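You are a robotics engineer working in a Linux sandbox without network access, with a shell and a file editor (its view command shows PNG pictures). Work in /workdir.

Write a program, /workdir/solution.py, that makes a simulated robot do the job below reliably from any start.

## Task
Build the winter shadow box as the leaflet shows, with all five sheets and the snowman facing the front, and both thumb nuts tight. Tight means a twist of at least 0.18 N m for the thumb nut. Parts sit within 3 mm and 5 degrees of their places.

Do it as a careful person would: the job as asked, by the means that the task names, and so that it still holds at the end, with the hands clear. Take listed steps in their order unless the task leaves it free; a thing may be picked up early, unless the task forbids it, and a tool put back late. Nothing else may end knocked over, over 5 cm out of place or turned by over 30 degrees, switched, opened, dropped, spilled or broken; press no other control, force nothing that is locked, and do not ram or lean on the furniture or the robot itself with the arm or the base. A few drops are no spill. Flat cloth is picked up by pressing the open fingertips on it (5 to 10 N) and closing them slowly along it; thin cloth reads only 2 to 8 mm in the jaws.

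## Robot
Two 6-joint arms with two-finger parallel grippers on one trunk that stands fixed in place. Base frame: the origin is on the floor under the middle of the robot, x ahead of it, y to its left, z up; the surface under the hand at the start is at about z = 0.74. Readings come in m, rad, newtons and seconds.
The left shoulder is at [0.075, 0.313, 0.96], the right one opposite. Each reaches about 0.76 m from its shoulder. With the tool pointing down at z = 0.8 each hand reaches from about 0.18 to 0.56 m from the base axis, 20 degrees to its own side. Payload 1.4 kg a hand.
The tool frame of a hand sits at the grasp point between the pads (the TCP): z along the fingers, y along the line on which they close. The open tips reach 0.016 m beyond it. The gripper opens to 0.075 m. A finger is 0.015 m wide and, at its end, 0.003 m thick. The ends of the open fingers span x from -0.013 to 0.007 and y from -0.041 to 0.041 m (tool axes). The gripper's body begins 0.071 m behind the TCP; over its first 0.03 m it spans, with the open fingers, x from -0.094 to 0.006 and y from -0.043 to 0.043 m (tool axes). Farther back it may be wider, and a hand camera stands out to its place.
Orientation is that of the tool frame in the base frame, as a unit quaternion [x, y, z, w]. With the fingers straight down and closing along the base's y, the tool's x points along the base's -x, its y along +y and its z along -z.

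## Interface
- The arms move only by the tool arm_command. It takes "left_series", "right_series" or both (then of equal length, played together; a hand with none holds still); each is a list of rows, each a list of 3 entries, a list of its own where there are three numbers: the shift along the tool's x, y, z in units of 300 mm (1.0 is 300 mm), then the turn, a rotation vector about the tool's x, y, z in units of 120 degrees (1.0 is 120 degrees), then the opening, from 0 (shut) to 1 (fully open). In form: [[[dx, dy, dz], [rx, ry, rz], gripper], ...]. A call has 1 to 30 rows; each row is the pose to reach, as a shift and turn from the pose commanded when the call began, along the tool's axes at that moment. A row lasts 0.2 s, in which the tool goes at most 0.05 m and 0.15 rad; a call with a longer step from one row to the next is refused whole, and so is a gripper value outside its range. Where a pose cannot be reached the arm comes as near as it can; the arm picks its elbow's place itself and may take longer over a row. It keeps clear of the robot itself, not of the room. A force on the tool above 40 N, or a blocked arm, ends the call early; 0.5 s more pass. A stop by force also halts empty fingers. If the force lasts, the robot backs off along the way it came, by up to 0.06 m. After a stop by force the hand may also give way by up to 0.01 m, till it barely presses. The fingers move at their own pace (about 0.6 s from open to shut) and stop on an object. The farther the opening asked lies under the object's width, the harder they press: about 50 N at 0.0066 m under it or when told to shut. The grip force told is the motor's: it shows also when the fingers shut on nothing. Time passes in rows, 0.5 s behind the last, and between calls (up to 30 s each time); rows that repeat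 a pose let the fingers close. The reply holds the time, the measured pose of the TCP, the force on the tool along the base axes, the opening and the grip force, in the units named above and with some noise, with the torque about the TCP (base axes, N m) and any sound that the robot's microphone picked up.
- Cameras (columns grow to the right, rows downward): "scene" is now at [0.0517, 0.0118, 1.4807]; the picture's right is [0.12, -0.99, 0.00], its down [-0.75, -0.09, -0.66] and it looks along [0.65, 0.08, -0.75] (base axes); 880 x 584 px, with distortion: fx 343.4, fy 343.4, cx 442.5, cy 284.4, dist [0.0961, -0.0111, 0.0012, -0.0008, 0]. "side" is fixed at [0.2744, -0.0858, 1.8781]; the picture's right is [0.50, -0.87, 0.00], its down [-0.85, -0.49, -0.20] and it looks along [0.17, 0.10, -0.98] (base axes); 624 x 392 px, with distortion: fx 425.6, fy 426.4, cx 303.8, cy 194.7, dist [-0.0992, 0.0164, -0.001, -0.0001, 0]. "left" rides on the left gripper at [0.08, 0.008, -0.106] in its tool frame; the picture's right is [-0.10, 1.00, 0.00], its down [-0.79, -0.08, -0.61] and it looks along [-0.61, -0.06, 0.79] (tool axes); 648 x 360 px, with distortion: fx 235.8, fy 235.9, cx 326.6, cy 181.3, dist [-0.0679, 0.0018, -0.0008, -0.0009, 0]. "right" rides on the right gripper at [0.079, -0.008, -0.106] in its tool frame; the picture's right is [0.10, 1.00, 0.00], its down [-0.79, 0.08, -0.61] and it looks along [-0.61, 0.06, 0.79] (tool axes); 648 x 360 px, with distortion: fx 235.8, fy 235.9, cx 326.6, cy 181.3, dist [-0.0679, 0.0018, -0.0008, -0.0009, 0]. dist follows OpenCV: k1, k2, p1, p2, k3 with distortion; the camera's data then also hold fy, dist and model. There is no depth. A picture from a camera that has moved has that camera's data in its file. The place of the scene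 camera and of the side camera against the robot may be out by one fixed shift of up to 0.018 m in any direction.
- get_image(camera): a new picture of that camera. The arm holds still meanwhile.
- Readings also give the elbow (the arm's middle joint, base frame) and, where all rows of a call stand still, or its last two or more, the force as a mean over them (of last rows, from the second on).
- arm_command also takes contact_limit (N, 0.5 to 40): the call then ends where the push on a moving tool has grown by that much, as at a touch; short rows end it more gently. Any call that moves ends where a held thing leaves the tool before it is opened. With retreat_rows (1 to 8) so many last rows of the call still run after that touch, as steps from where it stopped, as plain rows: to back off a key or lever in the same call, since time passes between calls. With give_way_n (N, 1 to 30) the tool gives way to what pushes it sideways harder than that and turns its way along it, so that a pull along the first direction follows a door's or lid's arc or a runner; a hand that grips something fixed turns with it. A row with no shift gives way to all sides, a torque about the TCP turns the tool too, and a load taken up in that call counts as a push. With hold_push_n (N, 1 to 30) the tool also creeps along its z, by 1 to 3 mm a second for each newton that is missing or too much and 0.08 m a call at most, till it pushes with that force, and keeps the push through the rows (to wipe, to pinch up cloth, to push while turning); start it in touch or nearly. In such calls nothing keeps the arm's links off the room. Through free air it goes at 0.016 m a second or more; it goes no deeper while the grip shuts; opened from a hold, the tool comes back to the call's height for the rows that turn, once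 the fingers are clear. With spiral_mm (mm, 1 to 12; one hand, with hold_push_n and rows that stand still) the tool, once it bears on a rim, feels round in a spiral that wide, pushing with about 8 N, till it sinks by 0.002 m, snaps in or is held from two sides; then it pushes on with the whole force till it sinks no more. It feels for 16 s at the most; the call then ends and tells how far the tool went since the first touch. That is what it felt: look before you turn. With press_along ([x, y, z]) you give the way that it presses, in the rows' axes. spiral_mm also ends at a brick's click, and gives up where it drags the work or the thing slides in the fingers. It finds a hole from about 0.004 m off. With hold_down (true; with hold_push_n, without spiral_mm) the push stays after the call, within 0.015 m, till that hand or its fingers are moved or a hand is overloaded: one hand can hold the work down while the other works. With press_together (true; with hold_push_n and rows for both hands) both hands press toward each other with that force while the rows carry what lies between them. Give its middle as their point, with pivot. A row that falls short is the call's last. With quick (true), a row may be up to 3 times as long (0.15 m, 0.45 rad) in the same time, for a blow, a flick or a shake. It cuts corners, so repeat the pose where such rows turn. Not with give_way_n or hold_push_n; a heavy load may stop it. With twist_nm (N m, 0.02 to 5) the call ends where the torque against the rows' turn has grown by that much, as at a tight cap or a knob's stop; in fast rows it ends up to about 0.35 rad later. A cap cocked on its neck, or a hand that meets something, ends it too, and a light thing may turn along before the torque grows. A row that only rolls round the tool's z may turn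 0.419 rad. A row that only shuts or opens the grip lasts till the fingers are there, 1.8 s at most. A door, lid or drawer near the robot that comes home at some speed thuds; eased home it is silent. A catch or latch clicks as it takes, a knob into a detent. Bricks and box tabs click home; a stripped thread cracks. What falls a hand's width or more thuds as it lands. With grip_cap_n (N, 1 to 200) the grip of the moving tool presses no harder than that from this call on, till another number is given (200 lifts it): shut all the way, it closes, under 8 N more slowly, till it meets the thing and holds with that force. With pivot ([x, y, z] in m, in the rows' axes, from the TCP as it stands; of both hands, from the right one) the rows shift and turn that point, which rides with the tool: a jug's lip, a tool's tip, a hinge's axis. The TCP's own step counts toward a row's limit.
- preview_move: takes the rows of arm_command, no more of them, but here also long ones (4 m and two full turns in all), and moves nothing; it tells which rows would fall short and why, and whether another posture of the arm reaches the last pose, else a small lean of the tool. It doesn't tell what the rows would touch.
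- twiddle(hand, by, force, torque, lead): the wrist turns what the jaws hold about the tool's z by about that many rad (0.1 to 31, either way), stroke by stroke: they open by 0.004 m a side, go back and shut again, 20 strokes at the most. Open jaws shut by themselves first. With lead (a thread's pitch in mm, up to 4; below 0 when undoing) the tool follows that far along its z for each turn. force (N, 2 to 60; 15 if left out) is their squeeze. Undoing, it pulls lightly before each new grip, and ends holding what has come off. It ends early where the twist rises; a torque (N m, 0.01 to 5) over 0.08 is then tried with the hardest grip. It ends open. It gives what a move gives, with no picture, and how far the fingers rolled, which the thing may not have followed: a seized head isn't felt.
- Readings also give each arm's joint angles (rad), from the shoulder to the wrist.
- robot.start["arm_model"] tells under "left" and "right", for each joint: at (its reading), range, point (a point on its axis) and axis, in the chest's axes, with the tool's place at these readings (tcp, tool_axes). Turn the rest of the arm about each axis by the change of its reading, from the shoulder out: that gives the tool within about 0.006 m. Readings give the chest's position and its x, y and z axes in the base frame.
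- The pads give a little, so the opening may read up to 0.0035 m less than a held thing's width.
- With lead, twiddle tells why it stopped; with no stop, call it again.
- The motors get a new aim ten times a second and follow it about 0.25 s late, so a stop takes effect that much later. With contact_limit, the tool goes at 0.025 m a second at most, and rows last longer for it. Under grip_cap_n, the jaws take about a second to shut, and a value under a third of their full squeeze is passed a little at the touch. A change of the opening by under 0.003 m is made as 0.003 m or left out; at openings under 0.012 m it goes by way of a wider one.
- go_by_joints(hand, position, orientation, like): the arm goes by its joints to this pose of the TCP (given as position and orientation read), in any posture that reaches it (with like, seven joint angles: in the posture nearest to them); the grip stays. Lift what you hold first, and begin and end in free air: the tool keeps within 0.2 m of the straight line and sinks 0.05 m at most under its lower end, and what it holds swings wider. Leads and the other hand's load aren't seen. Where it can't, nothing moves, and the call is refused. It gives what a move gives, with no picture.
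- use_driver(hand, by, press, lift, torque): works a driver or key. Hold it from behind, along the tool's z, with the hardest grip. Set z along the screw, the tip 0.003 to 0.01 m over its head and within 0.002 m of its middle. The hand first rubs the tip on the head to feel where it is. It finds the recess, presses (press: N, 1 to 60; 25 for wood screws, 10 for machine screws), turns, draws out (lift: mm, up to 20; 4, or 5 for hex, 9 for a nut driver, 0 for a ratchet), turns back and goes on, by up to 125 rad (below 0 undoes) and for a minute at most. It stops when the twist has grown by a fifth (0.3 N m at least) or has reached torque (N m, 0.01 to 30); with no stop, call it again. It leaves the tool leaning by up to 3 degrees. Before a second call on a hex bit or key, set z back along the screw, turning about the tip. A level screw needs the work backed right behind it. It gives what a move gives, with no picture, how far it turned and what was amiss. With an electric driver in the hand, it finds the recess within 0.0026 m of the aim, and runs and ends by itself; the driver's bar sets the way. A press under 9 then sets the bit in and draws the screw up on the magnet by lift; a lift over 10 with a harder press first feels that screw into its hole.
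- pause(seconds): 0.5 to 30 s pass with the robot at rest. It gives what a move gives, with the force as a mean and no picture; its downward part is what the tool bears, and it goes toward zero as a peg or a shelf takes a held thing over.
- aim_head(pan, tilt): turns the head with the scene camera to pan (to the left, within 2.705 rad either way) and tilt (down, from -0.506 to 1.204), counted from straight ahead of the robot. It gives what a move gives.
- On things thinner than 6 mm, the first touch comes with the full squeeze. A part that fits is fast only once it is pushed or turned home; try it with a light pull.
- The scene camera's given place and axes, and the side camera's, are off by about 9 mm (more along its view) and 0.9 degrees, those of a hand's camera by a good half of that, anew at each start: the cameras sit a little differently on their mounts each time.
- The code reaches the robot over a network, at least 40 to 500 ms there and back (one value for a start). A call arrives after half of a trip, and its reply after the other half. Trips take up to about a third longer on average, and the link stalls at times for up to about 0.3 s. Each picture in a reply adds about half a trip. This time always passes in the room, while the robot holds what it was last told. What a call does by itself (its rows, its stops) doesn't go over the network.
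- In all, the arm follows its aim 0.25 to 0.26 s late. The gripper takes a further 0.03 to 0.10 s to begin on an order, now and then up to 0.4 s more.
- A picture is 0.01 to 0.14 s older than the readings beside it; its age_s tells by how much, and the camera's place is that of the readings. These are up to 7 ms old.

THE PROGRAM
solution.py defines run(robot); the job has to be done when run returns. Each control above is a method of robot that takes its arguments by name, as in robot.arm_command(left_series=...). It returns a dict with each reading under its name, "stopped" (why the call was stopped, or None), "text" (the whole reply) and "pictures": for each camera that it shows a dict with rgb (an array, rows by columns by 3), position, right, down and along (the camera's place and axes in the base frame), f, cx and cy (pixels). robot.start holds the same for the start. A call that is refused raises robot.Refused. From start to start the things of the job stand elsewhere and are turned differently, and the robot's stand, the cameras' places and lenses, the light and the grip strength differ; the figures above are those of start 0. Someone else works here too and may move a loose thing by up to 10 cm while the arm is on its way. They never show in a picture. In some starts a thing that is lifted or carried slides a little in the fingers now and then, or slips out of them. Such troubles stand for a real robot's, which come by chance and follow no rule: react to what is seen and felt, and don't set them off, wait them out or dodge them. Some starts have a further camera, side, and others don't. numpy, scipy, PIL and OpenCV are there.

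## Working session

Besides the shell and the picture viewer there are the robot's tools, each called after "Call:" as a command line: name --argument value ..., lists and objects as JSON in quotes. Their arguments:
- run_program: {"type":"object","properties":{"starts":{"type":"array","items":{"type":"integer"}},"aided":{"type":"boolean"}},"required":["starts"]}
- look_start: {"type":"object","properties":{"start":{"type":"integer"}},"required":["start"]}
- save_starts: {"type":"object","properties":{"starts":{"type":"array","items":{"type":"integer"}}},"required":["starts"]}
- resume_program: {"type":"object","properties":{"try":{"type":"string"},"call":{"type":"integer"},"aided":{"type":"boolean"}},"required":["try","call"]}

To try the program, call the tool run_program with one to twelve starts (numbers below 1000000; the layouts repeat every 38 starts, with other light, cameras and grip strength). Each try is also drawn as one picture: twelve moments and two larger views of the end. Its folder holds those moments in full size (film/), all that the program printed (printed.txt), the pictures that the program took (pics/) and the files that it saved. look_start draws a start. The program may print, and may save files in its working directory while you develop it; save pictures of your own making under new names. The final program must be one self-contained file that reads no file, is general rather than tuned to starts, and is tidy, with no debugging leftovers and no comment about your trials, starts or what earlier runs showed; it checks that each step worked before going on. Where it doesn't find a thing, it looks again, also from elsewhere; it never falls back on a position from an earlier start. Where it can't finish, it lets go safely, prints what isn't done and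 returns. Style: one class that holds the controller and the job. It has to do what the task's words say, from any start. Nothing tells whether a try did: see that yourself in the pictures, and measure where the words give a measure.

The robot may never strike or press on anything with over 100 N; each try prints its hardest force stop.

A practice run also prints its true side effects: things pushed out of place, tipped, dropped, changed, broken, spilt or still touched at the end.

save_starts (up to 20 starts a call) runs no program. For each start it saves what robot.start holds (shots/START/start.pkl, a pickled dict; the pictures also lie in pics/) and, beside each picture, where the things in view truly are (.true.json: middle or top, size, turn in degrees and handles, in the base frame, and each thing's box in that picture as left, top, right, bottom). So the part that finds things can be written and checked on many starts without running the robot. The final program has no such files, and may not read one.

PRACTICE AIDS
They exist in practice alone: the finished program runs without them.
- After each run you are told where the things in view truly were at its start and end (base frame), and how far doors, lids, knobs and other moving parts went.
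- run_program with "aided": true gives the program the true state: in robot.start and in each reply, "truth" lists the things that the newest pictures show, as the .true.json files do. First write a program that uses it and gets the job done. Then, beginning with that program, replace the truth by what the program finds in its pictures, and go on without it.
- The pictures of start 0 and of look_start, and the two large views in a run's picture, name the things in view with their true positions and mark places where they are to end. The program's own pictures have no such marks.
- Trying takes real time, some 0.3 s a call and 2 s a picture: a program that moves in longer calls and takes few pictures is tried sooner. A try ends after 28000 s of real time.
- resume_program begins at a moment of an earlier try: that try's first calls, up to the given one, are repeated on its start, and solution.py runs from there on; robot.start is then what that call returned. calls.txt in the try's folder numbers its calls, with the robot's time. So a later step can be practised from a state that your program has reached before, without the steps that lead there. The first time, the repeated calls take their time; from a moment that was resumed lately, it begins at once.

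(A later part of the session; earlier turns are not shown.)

```bash
cd /workdir && cat > t66.py <<'E'
from lib import *
import sys
ims=[]
for run,k,name in eval(sys.argv[1]):
    b,v=from_pic(run,k); np.set_printoptions(precision=1); part=PARTS[name]; T=b.where(name); S=b.solids(name); maps=colour_maps(v)
    fit=b.fit_resting([v],part,T,S); print(run,k,'now',round(fit.match,2),fit.count,paint_scores(v,maps,part.paint,fit.pose[None]).round(2),b.dbg_error(name,fit.pose))
    res=[]
    mid=pose((0,0,0.03))
    for dy in (-.003,0,.003):
      for dz in (-.003,0,.003):
        for a in (-.1,0,.1):
            f=fit_pose([v],part.outline,T@mid@pose((0,dy,dz),rx(a))@inv(mid),[.0025,.004,.004,.2,.02,1e-4],S,(),(3,2,2))
            res.append((f.match,dy,dz,a,f))
    res.sort(key=lambda r:-r[0])
    for r in res[:3]: print('  ',round(r[0],2),r[1:4],paint_scores(v,maps,part.paint,r[4].pose[None]).round(2),b.dbg_error(name,r[4].pose))
    T=res[0][4].pose
    pts,px,nm=visible(v,moved(T,part.outline(apply(inv(T),v.pose[:3,3]))),b.solids(name)+moved_solids(T,part.own)); off,st=probe(v,px,nm,2)
    good=(abs(off)<.8)&(st>.1); s=5; c=((px.max(0)+px.min(0))/2).astype(int); x0,y0=max(0,c[0]-55),max(0,c[1]-55)
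    raw=cv2.resize(v.rgb,None,fx=s,fy=s,interpolation=cv2.INTER_CUBIC)
    im=draw(v,pts[good],s,(0,255,0),raw.copy()); im=draw(v,pts[~good],s,(255,0,0),im)
    ims.append(np.vstack([np.pad(i,((0,600),(0,600),(0,0)))[y0*s:(y0+110)*s,x0*s:(x0+110)*s] for i in (im,)]))
save('a',np.hstack(ims))
E
python3 t66.py "[('038_start75',18,'snowman'),('038_start7',23,'snowman'),('038_start7',22,'snowman')]"
```

```text
038_start75 18 now 0.46 130 [0.8] TRUE [-1.6  1.4  0.6] yaw -176 vs -0.1 tilt 95 vs 95
   0.69 (0, -0.003, 0) [0.8] TRUE [-2.5  1.3 -2.4] yaw -176 vs -0.0 tilt 95 vs 95
   0.49 (0, -0.003, 0.1) [0.8] TRUE [-4.4  0.4 -1.6] yaw -176 vs -0.3 tilt 95 vs 96
   0.47 (0, 0.003, 0.1) [0.6] TRUE [1.9 0.4 0.6] yaw -176 vs -0.1 tilt 95 vs 96
038_start7 23 now 0.48 131 [0.7] TRUE [-1.8  3.  -0.4] yaw -94 vs 86.1 tilt 95 vs 96
   0.59 (-0.003, 0, 0.1) [0.6] TRUE [-0.9  0.5  0.1] yaw -94 vs 86.0 tilt 95 vs 96
   0.51 (0, -0.003, -0.1) [0.5] TRUE [-3.7 -1.6 -0.7] yaw -94 vs 85.8 tilt 95 vs 95
   0.5 (-0.003, 0.003, -0.1) [0.8] TRUE [-0.3  3.8 -0.6] yaw -94 vs 86.7 tilt 95 vs 96
038_start7 22 now 0.54 173 [0.8] TRUE [-2.8  0.2  0.5] yaw -94 vs 86.0 tilt 95 vs 96
   0.79 (0.003, 0, 0) [0.9] TRUE [-3.6  0.1 -0.1] yaw -94 vs 86.0 tilt 95 vs 95
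   0.57 (0.003, 0, 0.1) [0.9] TRUE [-3.1  0.3  0.7] yaw -94 vs 86.2 tilt 95 vs 95
   0.56 (-0.003, 0, -0.1) [0.6] TRUE [ 4.7  0.5 -0.9] yaw -94 vs 85.6 tilt 95 vs 95
```

```bash
cd /workdir && ls runs | tail -40 | tr '\n' ' '; cat runs/038_*/log.txt | grep -o "DBG held \(night sky\|village\|fir wood\|snowdrift\|front arch\).*" | awk '{print}' | sed 's/TRUE.*//' | python3 -c "
import sys,re,numpy as np
R=[]
for l in sys.stdin:
    m=re.match(r'DBG held ([a-z ]+?) +([\d.]+) (\d+) \[(.*?)\]',l)
    if m: R.append((m[1],float(m[2]),int(m[3]),[float(x) for x in m[4].split()]))
M=np.array([r[1] for r in R]); print(len(M),np.percentile(M,[0,5,10,25,50,75]))
for r in R:
    if abs(r[3][4])>40 or r[1]<.7: print(r)
"
```

```text
027_start0 028_start0 029_start0 030_start0 031_start0 032_start0 033_start0 034_start1 034_start25 034_start7 034_start9 035_start2 035_start23 035_start25 035_start34 035_start7 035_start9 036_start2 037_start10 037_start12 037_start17 037_start2 037_start23 037_start30 037_start34 037_start37 037_start7 037_start9 038_start39 038_start41 038_start53 038_start56 038_start58 038_start60 038_start64 038_start65 038_start68 038_start7 038_start70 038_start75 61 [0.46 0.65 0.71 0.79 0.86 0.91]
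('snowdrift', 0.7, 101, [-1.5, -0.1, 5.9, 1.4, 45.6, -0.7])
('snowdrift', 0.64, 105, [0.1, -0.2, 0.1, 1.3, -7.3, -2.2])
('night sky', 0.65, 106, [1.5, -0.5, 5.0, 0.0, 22.8, -4.1])
('front arch', 0.65, 106, [-3.5, 0.4, 1.7, 4.3, 134.8, 1.9])
('front arch', 0.46, 105, [1.3, 1.9, -2.5, 6.0, -46.3, -0.2])
('front arch', 0.62, 112, [-1.3, 0.1, -0.3, -2.3, 134.3, -3.7])
('front arch', 0.71, 110, [1.3, 0.6, -6.7, -2.7, 93.3, -6.6])
('front arch', 0.8, 104, [1.7, 0.1, 0.5, -8.0, 49.6, -0.1])
('front arch', 0.79, 112, [2.0, 0.4, 2.0, -6.4, 46.6, -4.4])
```

```bash
cd /workdir && cat src/e_control.py src/f_look.py
```

```text
# ---------------------------------------------------------------- the controller and the job

# The calibration holds for each arm: joint offsets, joint play, the shoulder's twist and the camera's twist.
# Behind both arms stand x, y and yaw of the box.
BLOCK = {"left": 0, "right": 24}
ARM_MEAN = np.r_[np.zeros(6), -3e-3, -1.7e-3, -0.5e-3, np.zeros(15)]
ARM_SPREAD = np.r_[0.012, 0.02, 0.02, 0.06, 0.05, 0.03, [0.7e-3] * 6, [0.015] * 3, [0.02] * 3, [0.005] * 3, [0.008] * 3]
PINCH = np.array([-1, 0, 9]) * MM
WORK_X = 0.385
STROKE_YAWS = np.arange(-180, 181, 4) * DEG


class Trouble(Exception):
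    """A step cannot be done from where things are now."""


class Blocked(Trouble):
    """A hand cannot get to where it is wanted."""


class Moved(Trouble):
    """A thing is not where the plan had it; one that is named has to be searched for."""


class Dropped(Trouble):
    """The named thing has slipped out of the fingers."""


class ShadowBoxBuilder:
    def __init__(self, robot):
        self.robot = robot
        self.reading = robot.start
        self.table = 0.74
        self.state = np.r_[ARM_MEAN, ARM_MEAN, 1.0, 0, 0]
        self.doubt = np.diag(np.r_[ARM_SPREAD, ARM_SPREAD, 1e-4, 1e-4, 1e-4] ** 2)
        self.arms = {}
        for hand in SIDE:
            q = self.read_joints(hand)
            self.arms[hand] = SimpleNamespace(
                sent=self.read_tool(hand), sure=True, q=q, play=np.zeros(6), strain=np.zeros(6), lag=LAG.copy(), plan=None,
                jaw=self.opening(hand), eye=inv(forward(hand, q)) @ make_view(robot.start["pictures"][hand]).pose)
        self.things = {}
        self.done = []
        self.face_known = self.roof_known = False
        self.back = math.inf
        self.home_of_box = None
        self.random = np.random.default_rng(0)

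    # ------------------------------------------------------------ readings and calibration

    def read_tool(self, hand):
        return pose(self.reading[hand + "_position"],
                    Rotation.from_quat(self.reading[hand + "_orientation"]).as_matrix())

    def read_joints(self, hand):
        return sharpened(hand, np.delete(self.reading[hand + "_joint angles"], 2), self.read_tool(hand), (5.0, 0.8))

    def opening(self, hand):
        return self.reading[hand + "_opening"]

    def errors(self, hand):
        return self.state[BLOCK[hand]:BLOCK[hand] + 24].reshape(4, 6)

    def mount(self, hand):
        shoulder = pose(SHOULDER * [1, SIDE[hand], 1])
        return shoulder @ twist(self.errors(hand)[2]) @ inv(shoulder)

    def joints(self, hand):
        """The joints' true angles."""
        arm, (offsets, play) = self.arms[hand], self.errors(hand)[:2]
        return arm.q + offsets + sag(hand, arm.q) + play * arm.play

    def tool(self, hand, q=None):
        return self.mount(hand) @ forward(hand, self.joints(hand) if q is None else q)

    def eye(self, hand):
        return self.arms[hand].eye @ twist(self.errors(hand)[3])

    def solve(self, hand, T):
        return inverse(hand, inv(self.mount(hand)) @ T)

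    def reserve(self, hand, T):
        """The room that the joints have left at a tool pose; below zero it is out of reach."""
        return slack(self.solve(hand, T) - self.errors(hand)[0]) - 0.03

    @property
    def box(self):
        return pose((self.state[48], self.state[49], self.table), rz(self.state[50]))

    def learn(self, measure, noise):
        """One step of an iterated Kalman filter; measure() gives the miss and its slope at the present state."""
        before = self.state.copy()
        for _ in range(3):
            miss, slope = measure()
            gain = self.doubt @ slope.T @ np.linalg.inv(slope @ self.doubt @ slope.T + noise)
            self.state = before + gain @ (miss + slope @ (self.state - before))
        print("DBG d2", round(float((m:=miss + slope @ (self.state - before)) @ np.linalg.solve(slope @ self.doubt @ slope.T + noise, m))), end=" ")
        self.doubt = self.doubt - gain @ slope @ self.doubt
        self.doubt = (self.doubt + self.doubt.T) / 2

    def loosen_box(self, shift, turn):
        self.doubt[48:, 48:] += np.diag([shift, shift, turn]) ** 2

    def box_in_camera(self, hand):
        """Where the hand's camera should see the box, and how that twists with the state."""
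        first, mount, box = BLOCK[hand], self.mount(hand), self.box
        T, points, axes = skeleton(hand, self.joints(hand))
        camera = mount @ T @ self.eye(hand)
        slope = np.zeros((6, len(self.state)))
        joints = jacobian(box, apply(mount, points), axes @ mount[:3, :3].T)
        slope[:, first:first + 12] = -np.hstack([joints, joints * self.arms[hand].play])
        for column, frame in ((12, pose(apply(mount, points[0]))), (18, camera)):
            slope[:3, first + column:first + column + 3] = -box[:3, :3].T @ frame[:3, :3]
            slope[:, first + column + 3:first + column + 6] = -jacobian(box, frame[:3, 3], frame[:3, :3].T)
        slope[:2, 48:50], slope[5, 50] = box[:2, :2].T, 1
        return inv(camera) @ box, slope

    # ------------------------------------------------------------ moving

    def note(self, reply):
        self.reading = reply
        for hand, arm in self.arms.items():
            self.follow(arm, self.read_joints(hand))

    @staticmethod
    def follow(arm, q):
        arm.play, arm.q = np.clip(arm.play + (q - arm.q) / PLAY, -1, 1), q

    def send(self, series, **options):
        """Plays poses, given as the readings count them, to the motors. Tells whether all of them ran."""
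        rows = {}
        for hand, poses in series.items():
            arm = self.arms[hand]
            steps = [untwist(inv(arm.sent) @ T) for T in poses]
            rows[hand + "_series"] = [[list(step[:3] / 0.3), list(step[3:] / (120 * DEG)), min(1.0, arm.jaw / JAW)]
                                      for step in steps]
        reply = self.robot.arm_command(**rows, **options)
        self.note(reply)
        for hand, poses in series.items():
            self.arms[hand].sent = poses[-1]
        complete = not reply["stopped"] and "short" not in reply["text"]
        if not complete:
            print("DBG stop", reply["stopped"], [l for l in reply["text"].split("\n") if l.split(":")[0] not in reply or "short" in l])
        for hand in series:
            if not (complete and self.arms[hand].sure):
                self.regain(hand)
        for hand in SIDE:
            name = self.held(hand)
            if name and self.opening(hand) < 0.0015:
                self.put(name, self.where(name))
                raise Dropped(name)
        return complete

    def regain(self, hand):
        """After a call that ended early, makes the commanded pose a known one again."""
        arm, here = self.arms[hand], self.read_tool(hand)
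        arm.sent, arm.strain, arm.sure = here, np.zeros(6), True
        try:
            self.note(self.robot.go_by_joints(
                hand=hand, position=list(here[:3, 3]), orientation=list(Rotation.from_matrix(here[:3, :3]).as_quat()),
                like=self.reading[hand + "_joint angles"]))
        except self.robot.Refused:
            arm.sure = False

    def commands(self, hand, path, forces=None):
        """Motor angles that carry the joints along a path of true angles in spite of friction and play.

        forces holds for each step the force, in the base frame, that the fingertips are to exert.
        """
        arm = self.arms[hand]
        offsets, play = self.errors(hand)[:2]
        lead = inverse(hand, arm.sent) - arm.q - arm.strain
        push = np.clip(lead / np.where(lead > 0, *arm.lag), -1, 1)
        last, result = self.joints(hand), []
        for k, q in enumerate(path):
            push, last = np.clip(push + (q - last) / 0.002, -1, 1), q
            arm.strain = np.zeros(6)
            if forces is not None:
                T, points, axes = skeleton(hand, q)
                arm.strain = np.cross(axes, apply(T, PINCH) - points) @ forces[k] / STIFFNESS
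            lag = np.where(push > 0, *arm.lag) - play
            result.append(q - offsets - sag(hand, q - offsets) + push * lag + arm.strain)
        return result

    def play_out(self, commands, **options):
        """Sends motor angles for one hand or both, with rows put in between where a step is too long."""
        last = {hand: self.arms[hand].sent for hand in commands}
        series = {hand: [] for hand in commands}
        for row in zip(*commands.values()):
            goals = {hand: forward(hand, np.clip(q, Q_LOW, Q_HIGH)) for hand, q in zip(commands, row)}
            ways = {hand: between(last[hand], goals[hand], 0.047, 0.14) for hand in commands}
            for hand, way in ways.items():
                series[hand] += way + way[-1:] * (max(map(len, ways.values())) - len(way))
            last = goals
        count = max(map(len, series.values()))
        return all(self.send({hand: poses[k:k + 30] for hand, poses in series.items()}, **options)
                   for k in range(0, count, 30))

    def drive(self, paths, forces=None, **options):
        commands = {hand: self.commands(hand, path, forces and forces[hand]) for hand, path in paths.items()}
        for hand, path in paths.items():
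            for q in path[:-3]:
                self.follow(self.arms[hand], q - self.errors(hand)[0] - sag(hand, q))
        done = self.play_out(commands, **options)
        for hand, path in paths.items() if done and not forces else ():
            self.learn_lag(hand, np.diff(path, axis=0)[-4:])
        return done

    def learn_lag(self, hand, steps):
        """Notes how far friction keeps those joints behind that have just made their last steps in one direction."""
        arm = self.arms[hand]
        lead = inverse(hand, arm.sent) - arm.q
        for lag, usual, way in zip(arm.lag, LAG, (1, -1)):
            steady = (way * steps > -1e-4).all(0) & (way * steps.sum(0) > 0.012)
            lag += 0.3 * steady * (np.clip(way * lead, 0.3 * usual, 2.5 * usual) - lag)

    def straight(self, hand, goal, step=0.012, force=None, start=None):
        """Moves the tool in a straight line, towards the end of it pushing with force if that is given."""
        way = between(self.tool(hand) if start is None else start, goal, step, 5 * step)
        way += way[-1:] * (1 if force is None else 3)
        if min(self.reserve(hand, T) for T in way) < -0.06:
            raise Blocked(f"the {hand} hand does not reach {goal[:3, 3].round(3)}")
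        shares = np.clip(np.arange(4 - len(way), 4) / 3, 0, 1)
        return self.drive({hand: [self.solve(hand, T) for T in way]},
                          None if force is None else {hand: np.outer(shares, force)})

    def grip(self, hand, opening, force=200):
        self.arms[hand].jaw = opening
        self.send({hand: [self.arms[hand].sent]}, grip_cap_n=force)
        return self.opening(hand)

    def settle(self, hand, goal, point=PINCH, tolerance=0.7 * MM):
        """Brings a point that rides with the tool over its place at the goal.

        A joint cannot creep, so the wrist's joints step back a little and come again to where they are needed.
        """
        arm, target, bias = self.arms[hand], apply(goal, point), np.zeros(6)
        for _ in range(5):
            here, q = self.tool(hand), self.joints(hand)
            miss = target - apply(here, point)
            if np.linalg.norm(miss[:2]) < tolerance and abs(miss[2]) < 3 * MM:
                return True
            _, points, axes = skeleton(hand, q)
            slope = np.cross(axes, apply(here, point) - points).T
            if np.linalg.norm(miss) > 4 * MM or np.linalg.svd(slope[:2, 3:5])[1][-1] < 0.07:
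                self.straight(hand, goal, 0.004, start=shifted(goal, dz=0.008))
                continue
            change = np.zeros(6)
            change[3:5] = np.linalg.solve(slope[:2, 3:5], miss[:2])
            way = np.where(slope[2] > 0.03, -1, np.where(slope[2] < -0.03, 1, np.sign(change))) * (np.abs(change) > 1e-3)
            there = arm.q + way * (change * way + np.where(way > 0, *arm.lag) + bias)
            back = arm.q + way * (np.minimum(change * way, 0) - np.where(way < 0, *arm.lag) - 0.014)
            self.play_out({hand: [back, back, (back + 2 * there) / 3, there, there]})
            bias += 0.6 * way * np.clip(q + change - self.joints(hand), -0.005, 0.005)
        return False
    # ------------------------------------------------------------ looking

    def mark_robot(self, view):
        view.covered[:] = 0
        for hand in SIDE:
            T, own = self.tool(hand), hand == view.camera
            for block in hand_blocks(hand, self.opening(hand))[:9 if own else None]:
                cover(view, apply(T, spread(block, 0.03)), 3 if own else 5)
            if not own:
                joints = apply(self.mount(hand), skeleton(hand, self.joints(hand))[1])
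                cube = 0.04 * np.array(list(itertools.product((-1, 1), repeat=3)))
                for a, b in zip(joints[1:4], joints[2:5]):
                    cover(view, np.vstack([a + cube, b + cube]), 2)

    def snap(self, camera):
        """A view, taken once the arm is steady, whose pose is calibrated and in which the robot's parts are marked."""
        for _ in range(4):
            view = make_view(self.robot.get_image(camera=camera)["pictures"][camera])
            view.camera = camera
            if camera not in SIDE:
                break
            arm, before = self.arms[camera], self.tool(camera)
            self.follow(arm, sharpened(camera, arm.q, view.pose @ inv(arm.eye), (12.0, 6.0)))
            view.pose = self.tool(camera) @ self.eye(camera)
            if np.linalg.norm(self.tool(camera)[:3, 3] - before[:3, 3]) < 0.0015:
                break
        self.mark_robot(view)
        return view

    def calibrate_eye(self, hand):
        """Finds how the camera sits on its hand, from the outline of the open fingers."""
        view, outline = self.snap(hand), finger_outline(self.opening(hand))
        view.covered[:] = 0
        tool = self.tool(hand)
        fits = [fit_pose([view], lambda eye: outline, tool @ pose(np.array(shift) * 4 * MM), [0.012] * 3 + [0.02] * 3,
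                         reaches=(10, 7, 5, 3, 2, 2)) for shift in itertools.product((-1, 1), repeat=3)]
        best = max(fits, key=lambda fit: fit.match)
        if best.match < 0.8:
            return False
        seen = inv(view.pose) @ best.pose

        def measure():
            eye, slope = self.eye(hand), np.zeros((6, len(self.state)))
            slope[:3, BLOCK[hand] + 18:BLOCK[hand] + 21] = -eye[:3, :3]
            slope[:, BLOCK[hand] + 21:BLOCK[hand] + 24] = -jacobian(np.eye(4), eye[:3, 3], eye[:3, :3].T)
            return untwist(eye @ seen), slope

        self.learn(measure, 3 * np.linalg.inv(best.information + np.eye(6)))
        return True

    def sight_box(self, view, search=False):
        """Finds the box in a view and corrects the view's pose by it; a hand's view also teaches the calibration."""
        box, solids = self.box, self.solids()
        for span in (0.07,) if view.camera not in SIDE else (0.15,) if search else (0.0, 0.03):
            fit = fit_box(view, box, solids, span, self.things["roof"].pose if self.roof_known else None)
            print('DBG sight', view.camera, span, round(fit.match,2), fit.count, untwist(inv(box) @ fit.pose)*1000)
            if fit.count < 90:
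                return False
            if fit.match > (0.68 if self.roof_known else 0.74):
                break
        else:
            return False
        seen = inv(view.pose) @ fit.pose
        view.pose = box @ inv(seen)
        if view.camera in SIDE:
            def measure():
                expected, slope = self.box_in_camera(view.camera)
                return untwist(inv(expected) @ seen), slope

            self.loosen_box(0.2 * MM, 0.5e-3)
            noise = 2 * np.linalg.inv(fit.information + np.eye(6)) + np.diag([0.5 * MM] * 3 + [0.002] * 3) ** 2
            self.learn(measure, noise)
            view.pose = self.box @ inv(seen)
        return True
```

```bash
cd /workdir && rm -rf /tmp/src_bak5 && cp -r src /tmp/src_bak5 && cat > e1.py <<'E'
from ed import sub
sub('i_handle.py','''            grip = pose(waist, square) @ pose(-waist) @ grip
        else:
            grip[1, 3] -= waist[1]
''','''            grip = pose(waist, square) @ pose(-waist) @ grip
        grip[1, 3] -= waist[1]
''')
sub('g_find.py','''        up, starts = 0.0025 if views[0].camera in SIDE else 0.001, [T]
        if part is ROOF:
            doubt, searches = [0.004, 0.004, up, 0.005, 0.005, 0.2], [(8, 6, 4, 3, 2, 2)]
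        elif part is SHEET:
            doubt, searches = [0.002, 0.008, up, 0.003, 0.03, 0.01], [(6, 4, 3, 2, 2), (3, 2, 2)]
            starts += [T @ pose((x, 0, 0), ry(lean)) for x in (0, -0.003, 0.003) for lean in (0, -0.08, 0.08)][1:]
        else:
            doubt = [up, 0.004, 0.004, 0.2, 0.02, 1e-4] if lies(T) else [0.004, 0.004, up, 0.005, 0.005, 1e-4]
            searches = [(9, 7, 5, 3, 2, 2), (5, 4, 3, 2, 2), (2, 2, 2, 2)]
        fits = [(fit_pose(views, part.outline, start, doubt, solids, part.own, reaches), 0.15 * (start is not T))
                for start in starts for reaches in searches]
        return max(fits, key=lambda pair: pair[0].match - pair[1])[0]
''','''        up, steps, handicap = 0.0025 if views[0].camera in SIDE else 0.001, (0, -0.003, 0.003), 0.04
        searches = [(9, 7, 5, 3, 2, 2), (5, 4, 3, 2, 2), (2, 2, 2, 2)]
        if part is ROOF:
            doubt, searches, shifts = [0.004, 0.004, up, 0.005, 0.005, 0.2], [(8, 6, 4, 3, 2, 2)], []
        elif part is SHEET:
            doubt, searches, handicap = [0.002, 0.008, up, 0.003, 0.03, 0.01], [(6, 4, 3, 2, 2), (3, 2, 2)], 0.15
            shifts = [pose((x, 0, 0), ry(lean)) for x in steps for lean in (0, -0.08, 0.08)]
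        elif lies(T):
            doubt = [up, 0.004, 0.004, 0.2, 0.02, 1e-4]
            shifts = [pose((0, y, z), rx((y - top) / part.height)) for y, top, z in itertools.product(steps, repeat=3)]
        else:
            doubt, shifts = [0.004, 0.004, up, 0.005, 0.005, 1e-4], [pose((x, y, 0)) for x in steps for y in steps]

        def best(starts, searches):
            return max((fit_pose(views, part.outline, start, doubt, solids, part.own, reaches)
                        for start in starts for reaches in searches), key=lambda fit: fit.match)

        fit = best([T], searches)
        if shifts and fit.match < 0.85 and views[0].camera in SIDE:
            other = best([T @ shift for shift in shifts[1:]], searches if part is SHEET else [(3, 2, 2)])
            if other.match > fit.match + handicap:
                return other
        return fit
''')
sub('g_find.py','''        if fit.match < 0.6 or fit.count < (15 if part is SHEET else 25):
            return False
''','''        painted = name in FIGURES and paint_scores(view, colour_maps(view), part.paint, fit.pose[None])[0] > 0.55
        if fit.match < (0.45 if painted else 0.6) or fit.count < (15 if part is SHEET else 25):
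            return False
''')
sub('g_find.py','''for reaches in ((8, 6, 4, 3, 2, 2), (3, 2, 2))), key=lambda fit: fit.match)
''','''for reaches in ((8, 6, 4, 3, 2, 2), (3, 2, 2))),
                  key=lambda fit: fit.match - 0.3 * abs(untwist(inv(pinch) @ fit.pose)[4]))
''')
sub('g_find.py','''        if found and name == "snowman":
''','''        if found and name == "snowman" and not lies(self.where(name)):
''')
sub('g_find.py','''        if names[0] in SLOTS:
            return self.find_sheet(names[0])
        missing = list(names)

        def search(view):
            missing[:] = [name for name in missing if not self.find_in(view, name)]
            return not missing

        if search(self.overview()):
''','''        self.lost += [name for name in names if name not in self.lost]
        for name in SLOTS.keys() & self.lost:
            self.find_sheet(name)
            self.lost.remove(name)

        def search(view):
            self.lost = [name for name in self.lost if not self.find_in(view, name)]
            return not self.lost

        if not self.lost or search(self.overview()):
''')
sub('g_find.py','''{missing[0]} is nowhere''','''{self.lost[0]} is nowhere''')
sub('g_find.py','''"""Finds loose things: from the head as it is, then with the hands out of the way, then with the hands."""''',
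 '''"""Finds these things and all lost ones: from the head, then with the hands out of the way, then with the hands."""''')
sub('e_control.py','''class Dropped(Trouble):
    """The named thing has slipped out of the fingers."""


''','')
sub('e_control.py','''                raise Dropped(name)
''','''                self.lost.append(name)
                raise Trouble(f"the {name} has slipped out of the fingers")
''')
sub('e_control.py','''        self.done = []
''','''        self.done, self.lost = [], []
''')
sub('j_job.py','''        self.home_of_box = self.box
        missing = [name for name in PARTS if name not in self.things]
        if missing:
            self.find(*missing)
''','''        self.home_of_box = self.box
        self.lost = [name for name in PARTS if name not in self.things]
        return True
''')
sub('j_job.py','''    def clear_the_way(self):
        for _ in range(8):
            name = next((name for name in FIGURES + NUTS if self.hinders_pull(name)), None)
            if name is None:
                return
            self.examine(name)
            self.set_aside(name, self.fetch(name, lambda: self.plan_aside(name)))
        raise Trouble("the way for the board cannot be cleared")
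''','''    def bring_box_near(self):
        """Clears the board's way and pulls it near. Tells whether the box then stands where the work is done."""
        for _ in range(8):
            if self.box[0, 3] < WORK_X + 0.015:
                return True
            name = next((name for name in FIGURES + NUTS if self.hinders_pull(name)), None)
            if name:
                self.examine(name)
                self.set_aside(name, self.fetch(name, lambda: self.plan_aside(name)))
            else:
                self.mark("cleared")  # DBG
                self.draw_board_near()
        return False
''')
s=open('src/j_job.py').read()
a=s.index('    def complete(self, name):'); b=s.index('    def empty_hands')
s=s[:a]+'''    def insist(self, step, *arguments):
        """Repeats a step until it tells that it has worked; each time the hands are emptied and lost things found first."""
        for _ in range(6):
            try:
                self.empty_hands()
                self.find()
                if step(*arguments):
                    return
            except Trouble as trouble:
                print(f"Starting over: {trouble}")
                traceback.print_exc(file=__import__("sys").stdout)  # DBG
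        raise Trouble(" ".join(["giving up the step:", *step.__name__.split("_"), *arguments]))

    def complete(self, name):
        self.insist(self.fit_figure if name in FIGURES else self.fit_sheet if name in SLOTS
                    else self.fit_nut if name in NUTS else self.fit_roof, name)
        self.done.append(name)

'''+s[b:]
a=s.index('    def build(self):'); b=s.index('        self.mark("pulled")')
s=s[:a]+'''    def build(self):
        self.insist(self.prepare)
        self.mark("prepared")  # DBG
        self.insist(self.bring_box_near)
'''+s[b:]
open('src/j_job.py','w').write(s)
E
python3 e1.py && python3 t65.py "[('038_start75',18,'snowman'),('038_start7',23,'snowman'),('038_start7',22,'snowman')]"; cat t63.py | head -30; cat src/h_plan.py
```

```text
038_start75 18 0.7054263565891473 129 TRUE [-2.6  1.3 -2.4] yaw -176 vs 0.0 tilt 95 vs 95
038_start7 23 0.48091603053435117 131 TRUE [-1.8  3.  -0.4] yaw -94 vs 86.1 tilt 95 vs 96
038_start7 22 0.7942857142857143 175 TRUE [-3.6  0.1 -0.1] yaw -94 vs 86.0 tilt 95 vs 95
from lib import *
import re,io,contextlib
for run in [r[5:] for r in sorted(glob.glob('runs/037_start*'))]:
    txt=open(f'runs/{run}/printed.txt').read()
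    for m in re.finditer(r' p(\d+)\] DBG refit (night sky|village|fir wood|snowdrift|front arch) ([\d.]+) (\d+).*TRUE (.*)',txt):
        if float(m.group(3))<0.86 or '10' in run:
            b,v=from_pic(run,int(m.group(1))); np.set_printoptions(precision=1); t=time.time(); print(run,m.group(1),m.group(3),m.group(5)[:18],end=' -> '); b.refit(m.group(2),v)
print(time.time()-t)

    # ------------------------------------------------------------ planning

    def where(self, name):
        thing = self.things[name]
        return (self.box if thing.hand is None else self.tool(thing.hand)) @ thing.pose

    def put(self, name, T, hand=None):
        """Notes where a thing is: against the box, or against the hand that holds it."""
        self.things[name] = SimpleNamespace(pose=inv(self.box if hand is None else self.tool(hand)) @ T, hand=hand)

    def held(self, hand):
        return next((name for name, thing in self.things.items() if thing.hand == hand), None)

    def solids(self, *skipped, fixed=(*FRAME_SOLIDS, *BOARD_SOLIDS)):
        """The box, the board and all known things."""
        solids = moved_solids(self.box, fixed)
        for name in self.things.keys() - set(skipped):
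            solids += moved_solids(self.where(name), PARTS[name].solids)
        return solids

    def obstacles(self, *skipped):
        """The solids, the studs and rings, the table, the robot's chest, and the zone in which the leaflet stands."""
        fittings = [solid((x - r, y - r, 0), (x + r, y + r, top), self.box, 1) for places, r, top in
                    ((STUDS, 0.003, STUD_TOP), (RINGS.values(), 0.016, RING_TOP)) for x, y in places]
        return self.solids(*skipped) + fittings + BODY + [
            solid((-1, -1, 0), (2, 1, self.table), scale=1),
            solid((min(self.back, 1), -1, 0), (2, 1, self.table + 0.3), scale=1)]

    def surroundings(self, hand):
        """All that a hand must keep clear of, with the other arm as it stands."""
        other = OTHER[hand]
        joints = skeleton(other, self.joints(other))[1]
        arm = [solid((-45,) * 3, (45,) * 3, pose(p)) for p in np.linspace(joints[2], joints[3], 4)]
        return self.obstacles(self.held(hand)) + arm + [solid((-100, -50, -220), (110, 50, 20), self.tool(other))]

    def clearance(self, hand, q, opening, solids, load=None):
        """The gap that the arm leaves at true joint angles q; load holds points that ride with the tool."""
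        T, joints, _ = skeleton(hand, q)
        points, room = hand_points(hand, round(opening / MM))
        if load is not None:
            points, room = np.vstack([points, load]), np.r_[room, np.zeros(len(load))]
        links = np.vstack([np.linspace(joints[2], joints[3], 5), joints[4]])
        points, room = apply(self.mount(hand), np.vstack([apply(T, points), links])), np.r_[room, [0.045] * 6]
        solids = near(points[:-3] if joints[3, 2] > 0.95 else points, solids, 0.03)
        return min(0.03, distance(points, room, solids)) if solids else 0.03

    def load(self, hand):
        name = self.held(hand)
        return name and solid_points(moved_solids(self.things[name].pose, PARTS[name].solids))

    def room_at(self, hand, poses, opening, solids):
        """The least of the clearances at some tool poses; far below zero if one is out of reach."""
        if min(self.reserve(hand, T) for T in poses) < 0:
            return -1.0
        return min(self.clearance(hand, self.solve(hand, T), opening, solids) for T in poses)

    def within_reach(self, hand, T):
        """T, with the fingers leaning ahead as far as the wrist needs to get there."""
        pinch = apply(T, PINCH)
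        across = unit(np.cross(pinch - SHOULDER * [1, SIDE[hand], 1], [0, 0, 1]))
        poses = [pose(pinch, rotv(lean * DEG * across) @ T[:3, :3]) @ pose(-PINCH) for lean in range(0, 26, 2)]
        return next((T for T in poses if self.reserve(hand, T) > 0.03), poses[-1])

    def leg(self, hand, a, b, straight, shares):
        """Joint angles at some shares of the way from a to b, going by the joints or on a straight line."""
        if not straight:
            return [a + (b - a) * share for share in shares]
        A, B = forward(hand, a), forward(hand, b)
        shift, spin = B[:3, 3] - A[:3, 3], logm(A[:3, :3].T @ B[:3, :3])
        return [inverse(hand, pose(A[:3, 3] + share * shift, A[:3, :3] @ rotv(share * spin))) for share in shares]

    def route(self, hand, goal, margin):
        """The legs of a way to a tool pose that keeps a margin wherever its ends allow it."""
        solids, load, opening = self.surroundings(hand), self.load(hand), self.opening(hand)
        first, last = self.joints(hand), self.solve(hand, goal)
        ends = [(q, self.clearance(hand, q, opening, solids, load)) for q in (first, last)]

        def free(a, b, straight=False):
            for q in self.leg(hand, a, b, straight, np.linspace(0, 1, 2 + int(length(a, b) / 0.012))):
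                needed = min(gap - 0.002 + (0.0 if straight else 0.15 * length(q, end)) for end, gap in ends)
                if self.clearance(hand, q, opening, solids, load) < min(margin, needed):
                    return False
            return True

        def exits(q):
            T = self.tool(hand, q)
            poses = [shifted(T, dz=up) @ pose((0, 0, -back)) for up, back in
                     ((0.04, 0), (0, 0.05), (0.04, 0.04), (0.08, 0), (0.06, 0.1), (0.14, 0), (0.13, 0.08))]
            ways = [self.solve(hand, T) for T in poses if self.reserve(hand, T) > 0]
            return [q] + [way for way in ways if free(q, way, True)]

        if free(first, last):
            return [(first, last, False)]
        outs, ins = exits(first), exits(last)
        for a, b in sorted(itertools.product(outs, ins), key=lambda pair: length(first, *pair, last)):
            if free(a, b):
                return [(first, a, True), (a, b, False), (b, last, True)]
        vias = [(first + last) / 2 + self.random.normal([0, -0.35, -0.1, 0, 0, 0], 0.3) for _ in range(40)]
        for via in sorted(vias, key=lambda via: length(first, via, last)) + [self.solve(hand, self.home(hand))]:
            if slack(via) > 0.1 and self.clearance(hand, via, opening, solids, load) > margin:
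                a, b = (next((q for q in side[::-1][:4] if free(q, via)), None) for side in (outs, ins))
                if a is not None and b is not None:
                    return [(first, a, True), (a, via, False), (via, b, False), (b, last, True)]
        return None

    def travel(self, hand, goal):
        """Moves a hand through free air to a pose."""
        for _ in range(3):
            legs = self.route(hand, goal, 0.018) or self.route(hand, goal, 0.007)
            if not legs:
                break
            pace, path = 0.03 if self.held(hand) else 0.05, [legs[0][0]]
            for a, b, straight in (leg for leg in legs if length(*leg[:2]) > 0):
                count = 2 + int(max(length(a, b) * (1.6 if straight else 1.0), np.abs(b - a).max() / 2) / pace)
                path += self.leg(hand, a, b, straight, eased(count))
            if self.drive({hand: path[1:] + path[-1:]}):
                return
            aside = self.solve(hand, shifted(self.tool(hand), 0.01, 0.02 * SIDE[hand], 0.02))
            if self.clearance(hand, aside, self.opening(hand), self.surroundings(hand), self.load(hand)) > 0.007:
                self.drive({hand: [aside] * 2})
        raise Blocked(f"the {hand} hand finds no free way to {goal[:3, 3].round(3)}")

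    def home(self, hand):
        return pose((0.24, 0.42 * SIDE[hand], self.table + 0.27), aim(0.4 * SIDE[hand]))

    def park(self, hand):
        if np.linalg.norm(self.tool(hand)[:3, 3] - self.home(hand)[:3, 3]) > 0.03:
            self.travel(hand, self.home(hand))

    def viewpoint(self, hand, point, yaw, elevation, reach, below=12 * DEG):
        """A tool pose from which the camera sees a point from that direction, below the middle of its picture."""
        R = aim(yaw, 90 * DEG - elevation - 37.7 * DEG + below)
        sight = rz(yaw) @ [math.cos(elevation), 0, -math.sin(elevation)]
        return pose(point - reach * sight - R @ self.eye(hand)[:3, 3], R)

    def look_at(self, hand, point, yaw=0.0, elevation=55 * DEG, reach=0.19, skipped=()):
        """Brings a hand's camera as near to the wished viewpoint as is free, and takes a picture."""
        solids, screens = self.surroundings(hand), self.solids(*skipped)
        choices = itertools.product(np.arange(-6, 7) * 20 * DEG, np.array([0, -12, 12, -24, 24]) * DEG, (0, 0.04, 0.09, 0.15))
        for turn, rise, back in sorted(choices, key=lambda c: abs(c[0]) + 1.5 * abs(c[1]) + 6 * c[2]):
            T = self.viewpoint(hand, point, yaw + turn, elevation + rise, reach + back)
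            if self.room_at(hand, [T], self.opening(hand), solids) > 0.02:
                sight = np.linspace(point, (T @ self.eye(hand))[:3, 3], 30)[2:]
                if distance(sight, 0.0, screens) > 0.004:
                    self.travel(hand, T)
                    return self.snap(hand)
        raise Blocked(f"the {hand} hand cannot look at {point.round(3)}")
```

```bash
cd /workdir && python3 - <<'E'
from ed import sub
sub('j_job.py','''        raise Trouble(" ".join(["giving''','''        self.lost = []
        raise Trouble(" ".join(["giving''')
E
f(){ grep -v "^  \|Traceback\|run_path" | sed 's/DBG d2 [0-9]* //g'; }
awk '/=== snowman/,/=== fir/' runs/038_start53/log.txt | f | cut -c1-170 | head -40; echo ....; awk '/=== snowman/,/=== fir/' runs/038_start53/log.txt | f | cut -c1-170 | tail -32
```

```text
=== snowman call 153 clock 322.2 cpu 32
[156 p41] DBG sight right 0.0 0.94 201 [-0.2  0.   0.6  1.2 -2.5  2.6]
DBG refit fir 0.83 103 [ 1.8  1.1 -0.9] TRUE [0.5 0.7 0.8] yaw 58 vs 3.8 tilt 0 vs 0
DBG sits fir [  38.  -234.7  -12. ] TRUE [1.  0.7 0. ] yaw 58 vs 3.8 tilt 0 vs 0
DBG plan fir 0.41 right 0.046 [-54. -45.  21.] yaw 15 pitch 0 yaw 91 pitch -0
[159 p42] DBG refit fir 0.81 114 [0.  0.1 0.2] TRUE [ 1.   0.6 -0.2] yaw 58 vs 3.8 tilt 0 vs 0
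DBG approach [ 0.3 -0.5  0.3]
[161 p43] DBG refit fir 0.81 113 [-0.2 -0.2  0.7] TRUE [ 1.1  0.7 -0.7] yaw 58 vs 3.8 tilt 0 vs 0
DBG approach [-1.1 -0.5  0.3]
DBG at grasp [-1.1  0.2  0.3  1.1 -6.   2.9]
DBG gripped 0.0274 [-1.2  0.   1.1  3.1 -7.4  5.1]
[164 p44] DBG held fir resting 0.85 75 [ 0.3  0.   0.  -3.   7.6 -0. ] TRUE [ 0.8  0.6 -0.1] yaw 58 vs 3.8 tilt 0 vs 1
[168 p45] DBG sight right 0.0 0.91 240 [-1.1  0.8 -0.1 -0.7 -0.7  3.6]
DBG held fir  0.79 73 [ -0.2  -0.1   0.4  -2.3 -12.8  -0. ] TRUE [ 1.4 -0.5  0.1] yaw 134 vs 80.1 tilt 1 vs 1
DBG hover [-0.7 -0.1 11.5  0.7  0.4 -1.2]
DBG lowered [-0.8  0.7 10.6 -9.7 11.7 -3.5]
[173 p46] DBG sight right 0.0 0.9 239 [-0.5 -0.5 -0.7 -0.8  2.4  0.1]
DBG held fir  0.7 69 [  -0.1   -0.2    2.7    0.8 -149.5    0.2] TRUE [  0.7   9.  -12.4] yaw 135 vs 80.1 tilt 14 vs 8
DBG hover [ 2.2 -0.7 15.1 -4.6 -5.2  1.8]
DBG lowered [ 2.1 -0.6 13.8 -3.4 -3.7  1.9]
[184 p47] DBG sight right 0.0 0.86 250 [-0.5 -1.3 -0.3 -3.   1.9  0.3]
DBG held fir  0.69 68 [ 0.  -0.   0.4 -2.1 -5.6  0. ] TRUE [ -0.4   7.6 -14. ] yaw 134 vs 80.1 tilt 22 vs 0
DBG hover [ 1.7 -1.3 15.  -6.2 -6.7  1. ]
DBG lowered [ 1.6 -1.2 14.3 -5.5 -5.8 -0.7]
[195 p48] DBG sight right 0.0 0.84 235 [ 0.4 -1.8 -0.1 -4.3 -0.8  1.6]
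DBG held fir  0.67 67 [ 0.1 -0.1 -0.2  6.5 -0.9  0.1] TRUE [ -1.    8.  -13.7] yaw 133 vs 79.9 tilt 22 vs 1
DBG hover [ 2.3 -0.5 15.1 -2.2 -4.3  2.8]
DBG lowered [ 1.8  0.1 14.2 -3.2 -3.3 -5.6]
[205 p49] DBG sight right 0.0 0.86 244 [-1.   0.6  0.  -1.2  1.7  6. ]
DBG held fir  0.65 68 [  0.   -0.1  -0.4  13.1 -22.1   0.8] TRUE [  0.3   6.9 -13.1] yaw 133 vs 79.9 tilt 22 vs 1
DBG hover [ 2.2 -0.4 14.6 -3.9 -6.2 19.9]
DBG lowered [ 1.7  0.  13.6 -2.4 -4.  19.4]
[215 p50] DBG sight right 0.0 0.87 263 [-0.5 -0.3  0.1 -2.6 -0.1  4.1]
DBG held fir  0.62 69 [ 0.   0.2  0.3  7.4 18.  -0.2] TRUE [ -0.2   6.1 -13.3] yaw 134 vs 81.0 tilt 23 vs 1
DBG hover [ 1.1 -2.  14.7 -8.1 -2.9 17. ]
DBG lowered [  0.6  -1.9  13.8 -13.5   3.3  21.4]
[225 p51] DBG sight right 0.0 0.85 240 [ 1.  -1.3 -0.1 -2.   0.7  0.8]
DBG held fir  0.64 69 [-0.1  0.   0.3  0.5 -2.1 -0. ] TRUE [ -1.2   7.5 -13.3] yaw 135 vs 81.0 tilt 21 vs 0
DBG hover [-0.   1.  15.3  0.3  2.6 20. ]
DBG lowered [ 0.5  0.8 13.8 -1.3  0.7 17. ]
....
DBG held fir  0.55 65 [-0.   0.1  0.4  6.6 -2.5 -0.1] TRUE [ -0.7   8.1 -15.7] yaw 133 vs 80.9 tilt 28 vs 1
DBG hover [-1.7  0.1 15.7 -4.8 11.1 19.7]
DBG lowered [-2.3  0.1 14.7 -4.7 13.  19.4]
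Starting over with the fir: the fir does not go into its place
[377 p66] DBG sight right 0.0 0.94 139 [ 0.6 -0.7 -0.2 -1.7 -0.1 -1.8]
DBG held fir  0.59 68 [-0.   0.  -0.2  1.   0.1 -0. ] TRUE [  9.2   2.2 -13.8] yaw 57 vs 4.7 tilt 27 vs 1
DBG hover [-2.  -0.5 15.8  1.   8.3 13.3]
DBG lowered [ -2.7  -1.5  15.1 -12.6  13.   19.1]
[385 p67] DBG sight right 0.0 0.98 224 [ 0.6 -0.3  0.1  2.5 -3.1 -2.4]
DBG refit fir 0.81 117 [ -4.7  -2.4 -16.3] TRUE [-0.7 -0.3  1. ] yaw 62 vs 4.5 tilt 0 vs 0
DBG sits fir [  30.  -238.6  -12. ] TRUE [-0.  -0.4  0. ] yaw 62 vs 4.5 tilt 0 vs 0
DBG plan fir 0.4 right 0.046 [-54. -45.  21.] yaw 0 pitch 0 yaw 95 pitch -0
[388 p68] DBG refit fir 0.82 113 [-0.7 -0.3  0.1] TRUE [ 0.6 -0.1 -0.1] yaw 62 vs 4.5 tilt 0 vs 0
DBG approach [1.6 1.  5. ]
[390 p69] DBG refit fir 0.85 114 [ 0.3 -0.2  0.4] TRUE [ 0.3  0.1 -0.4] yaw 62 vs 4.5 tilt 0 vs 0
DBG approach [2.3 0.7 3.3]
DBG approach [-0.4 -0.3  0.8]
DBG at grasp [-0.4  0.3  0.8 -0.9  5.7  2.1]
DBG gripped 0.0276 [ 0.8  0.5  2.9 -0.9  3.9  2.1]
[395 p70] DBG held fir resting 0.87 71 [ 0.2 -0.   0.  -5.7  4.9 -0. ] TRUE [ 0.7  0.5 -0.1] yaw 62 vs 4.6 tilt 0 vs 1
[399 p71] DBG sight right 0.0 0.85 242 [-0.1  0.7  0.1  0.7 -0.4  2.1]
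DBG held fir  0.8 70 [-0.1  0.1  0.3  3.8 -9.1  0.3] TRUE [ 0.  -1.4 -1. ] yaw 158 vs 100.1 tilt 1 vs 1
DBG hover [ 0.5 -0.   8.4  4.3 -8.6 -0. ]
DBG lowered [ 0.9  0.3  0.4 -2.2 -1.1 -2.6]
[404 p72] DBG held fir  0.72 68 [ -0.1  -0.    0.6   4.  -19.9   0.2] TRUE [-0.7 -1.3 -1.1] yaw 158 vs 100.1 tilt 0 vs 1
DBG lowered [ 0.7  0.3  1.   2.1 -4.1  0.6]
[411 p73] DBG sight right 0.0 0.74 300 [ 0.2 -0.5 -0.3  2.2 -2.6 -3.2]
DBG sight right 0.03 0.81 425 [-0.5 -0.4 -0.1  2.9 -1.9 -1.4]
DBG refit fir 0.83 121 [ 2.7 -1.1 -1.8] TRUE [-3.4 -0.6  0.3] yaw 158 vs 100.0 tilt 0 vs 0
DBG sits fir [ 1.9 -0.4  0. ] TRUE [-3.1 -0.6  0. ] yaw 158 vs 100.0 tilt 0 vs 0

=== fir call 411 clock 765.9 cpu 58
```

```bash
cd /workdir && f(){ grep -v "^  \|Traceback\|run_path" | sed 's/DBG d2 [0-9]* //g'; }; cat runs/038_start70/log.txt | f | grep -B7 -A5 "was blocked" | cut -c1-260
```

```text
DBG refit roof 0.96 103 [-0.6 -0.1  1.1] TRUE [-0.2 -0.3 -2.1] yaw -180 vs -0.2 tilt 0 vs 0
DBG sits roof [ 0.3 -0.8  0. ] TRUE [-1.3 -0.2 -1. ] yaw -180 vs -0.2 tilt 0 vs 0
[560 p101] DBG sight right 0.0 0.77 335 [-0.7 -0.3 -0.4 -2.2 -1.8 -3.5]
DBG on stud 0.86 66 [ 0.4 -0.3  0.2] TRUE [-0.5 -0.4 -0.7] yaw -131 vs -0.0 tilt 0 vs 1

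=== second nut call 560 clock 1166.5 cpu 67
DBG haul 4 [[44.8, -0.0, -0.0], [9.5, 5.0, -1.7]] [[9.6, -0.0, -1.5], [3.8, 0.6, -1.5]]
DBG stop stopped in row 1 (left hand): the arm was blocked (hand on something outside); the commanded pose is now the measured one []
[583 p102] DBG sight left 0.15 0.19 447 [ 13.7 -35.2  20.  -79.4 -49.9 -44.2]
[585 p103] DBG sight left 0.15 0.26 366 [-43.7  23.  -13.3  58.6 111.   55.7]
[588 p104] DBG sight right 0.15 0.4 461 [-40.6  22.1 -21.8   9.3 141.6  88.3]
[590 p105] DBG sight right 0.15 0.34 422 [ 25.2 -11.4   0.4 -21.6 -44.8 -60.2]
[592 p106] [594 p107] DBG sight left 0.15 0.9 461 [-3.2 -2.  -0.  -1.1 -6.5 -9.7]
```

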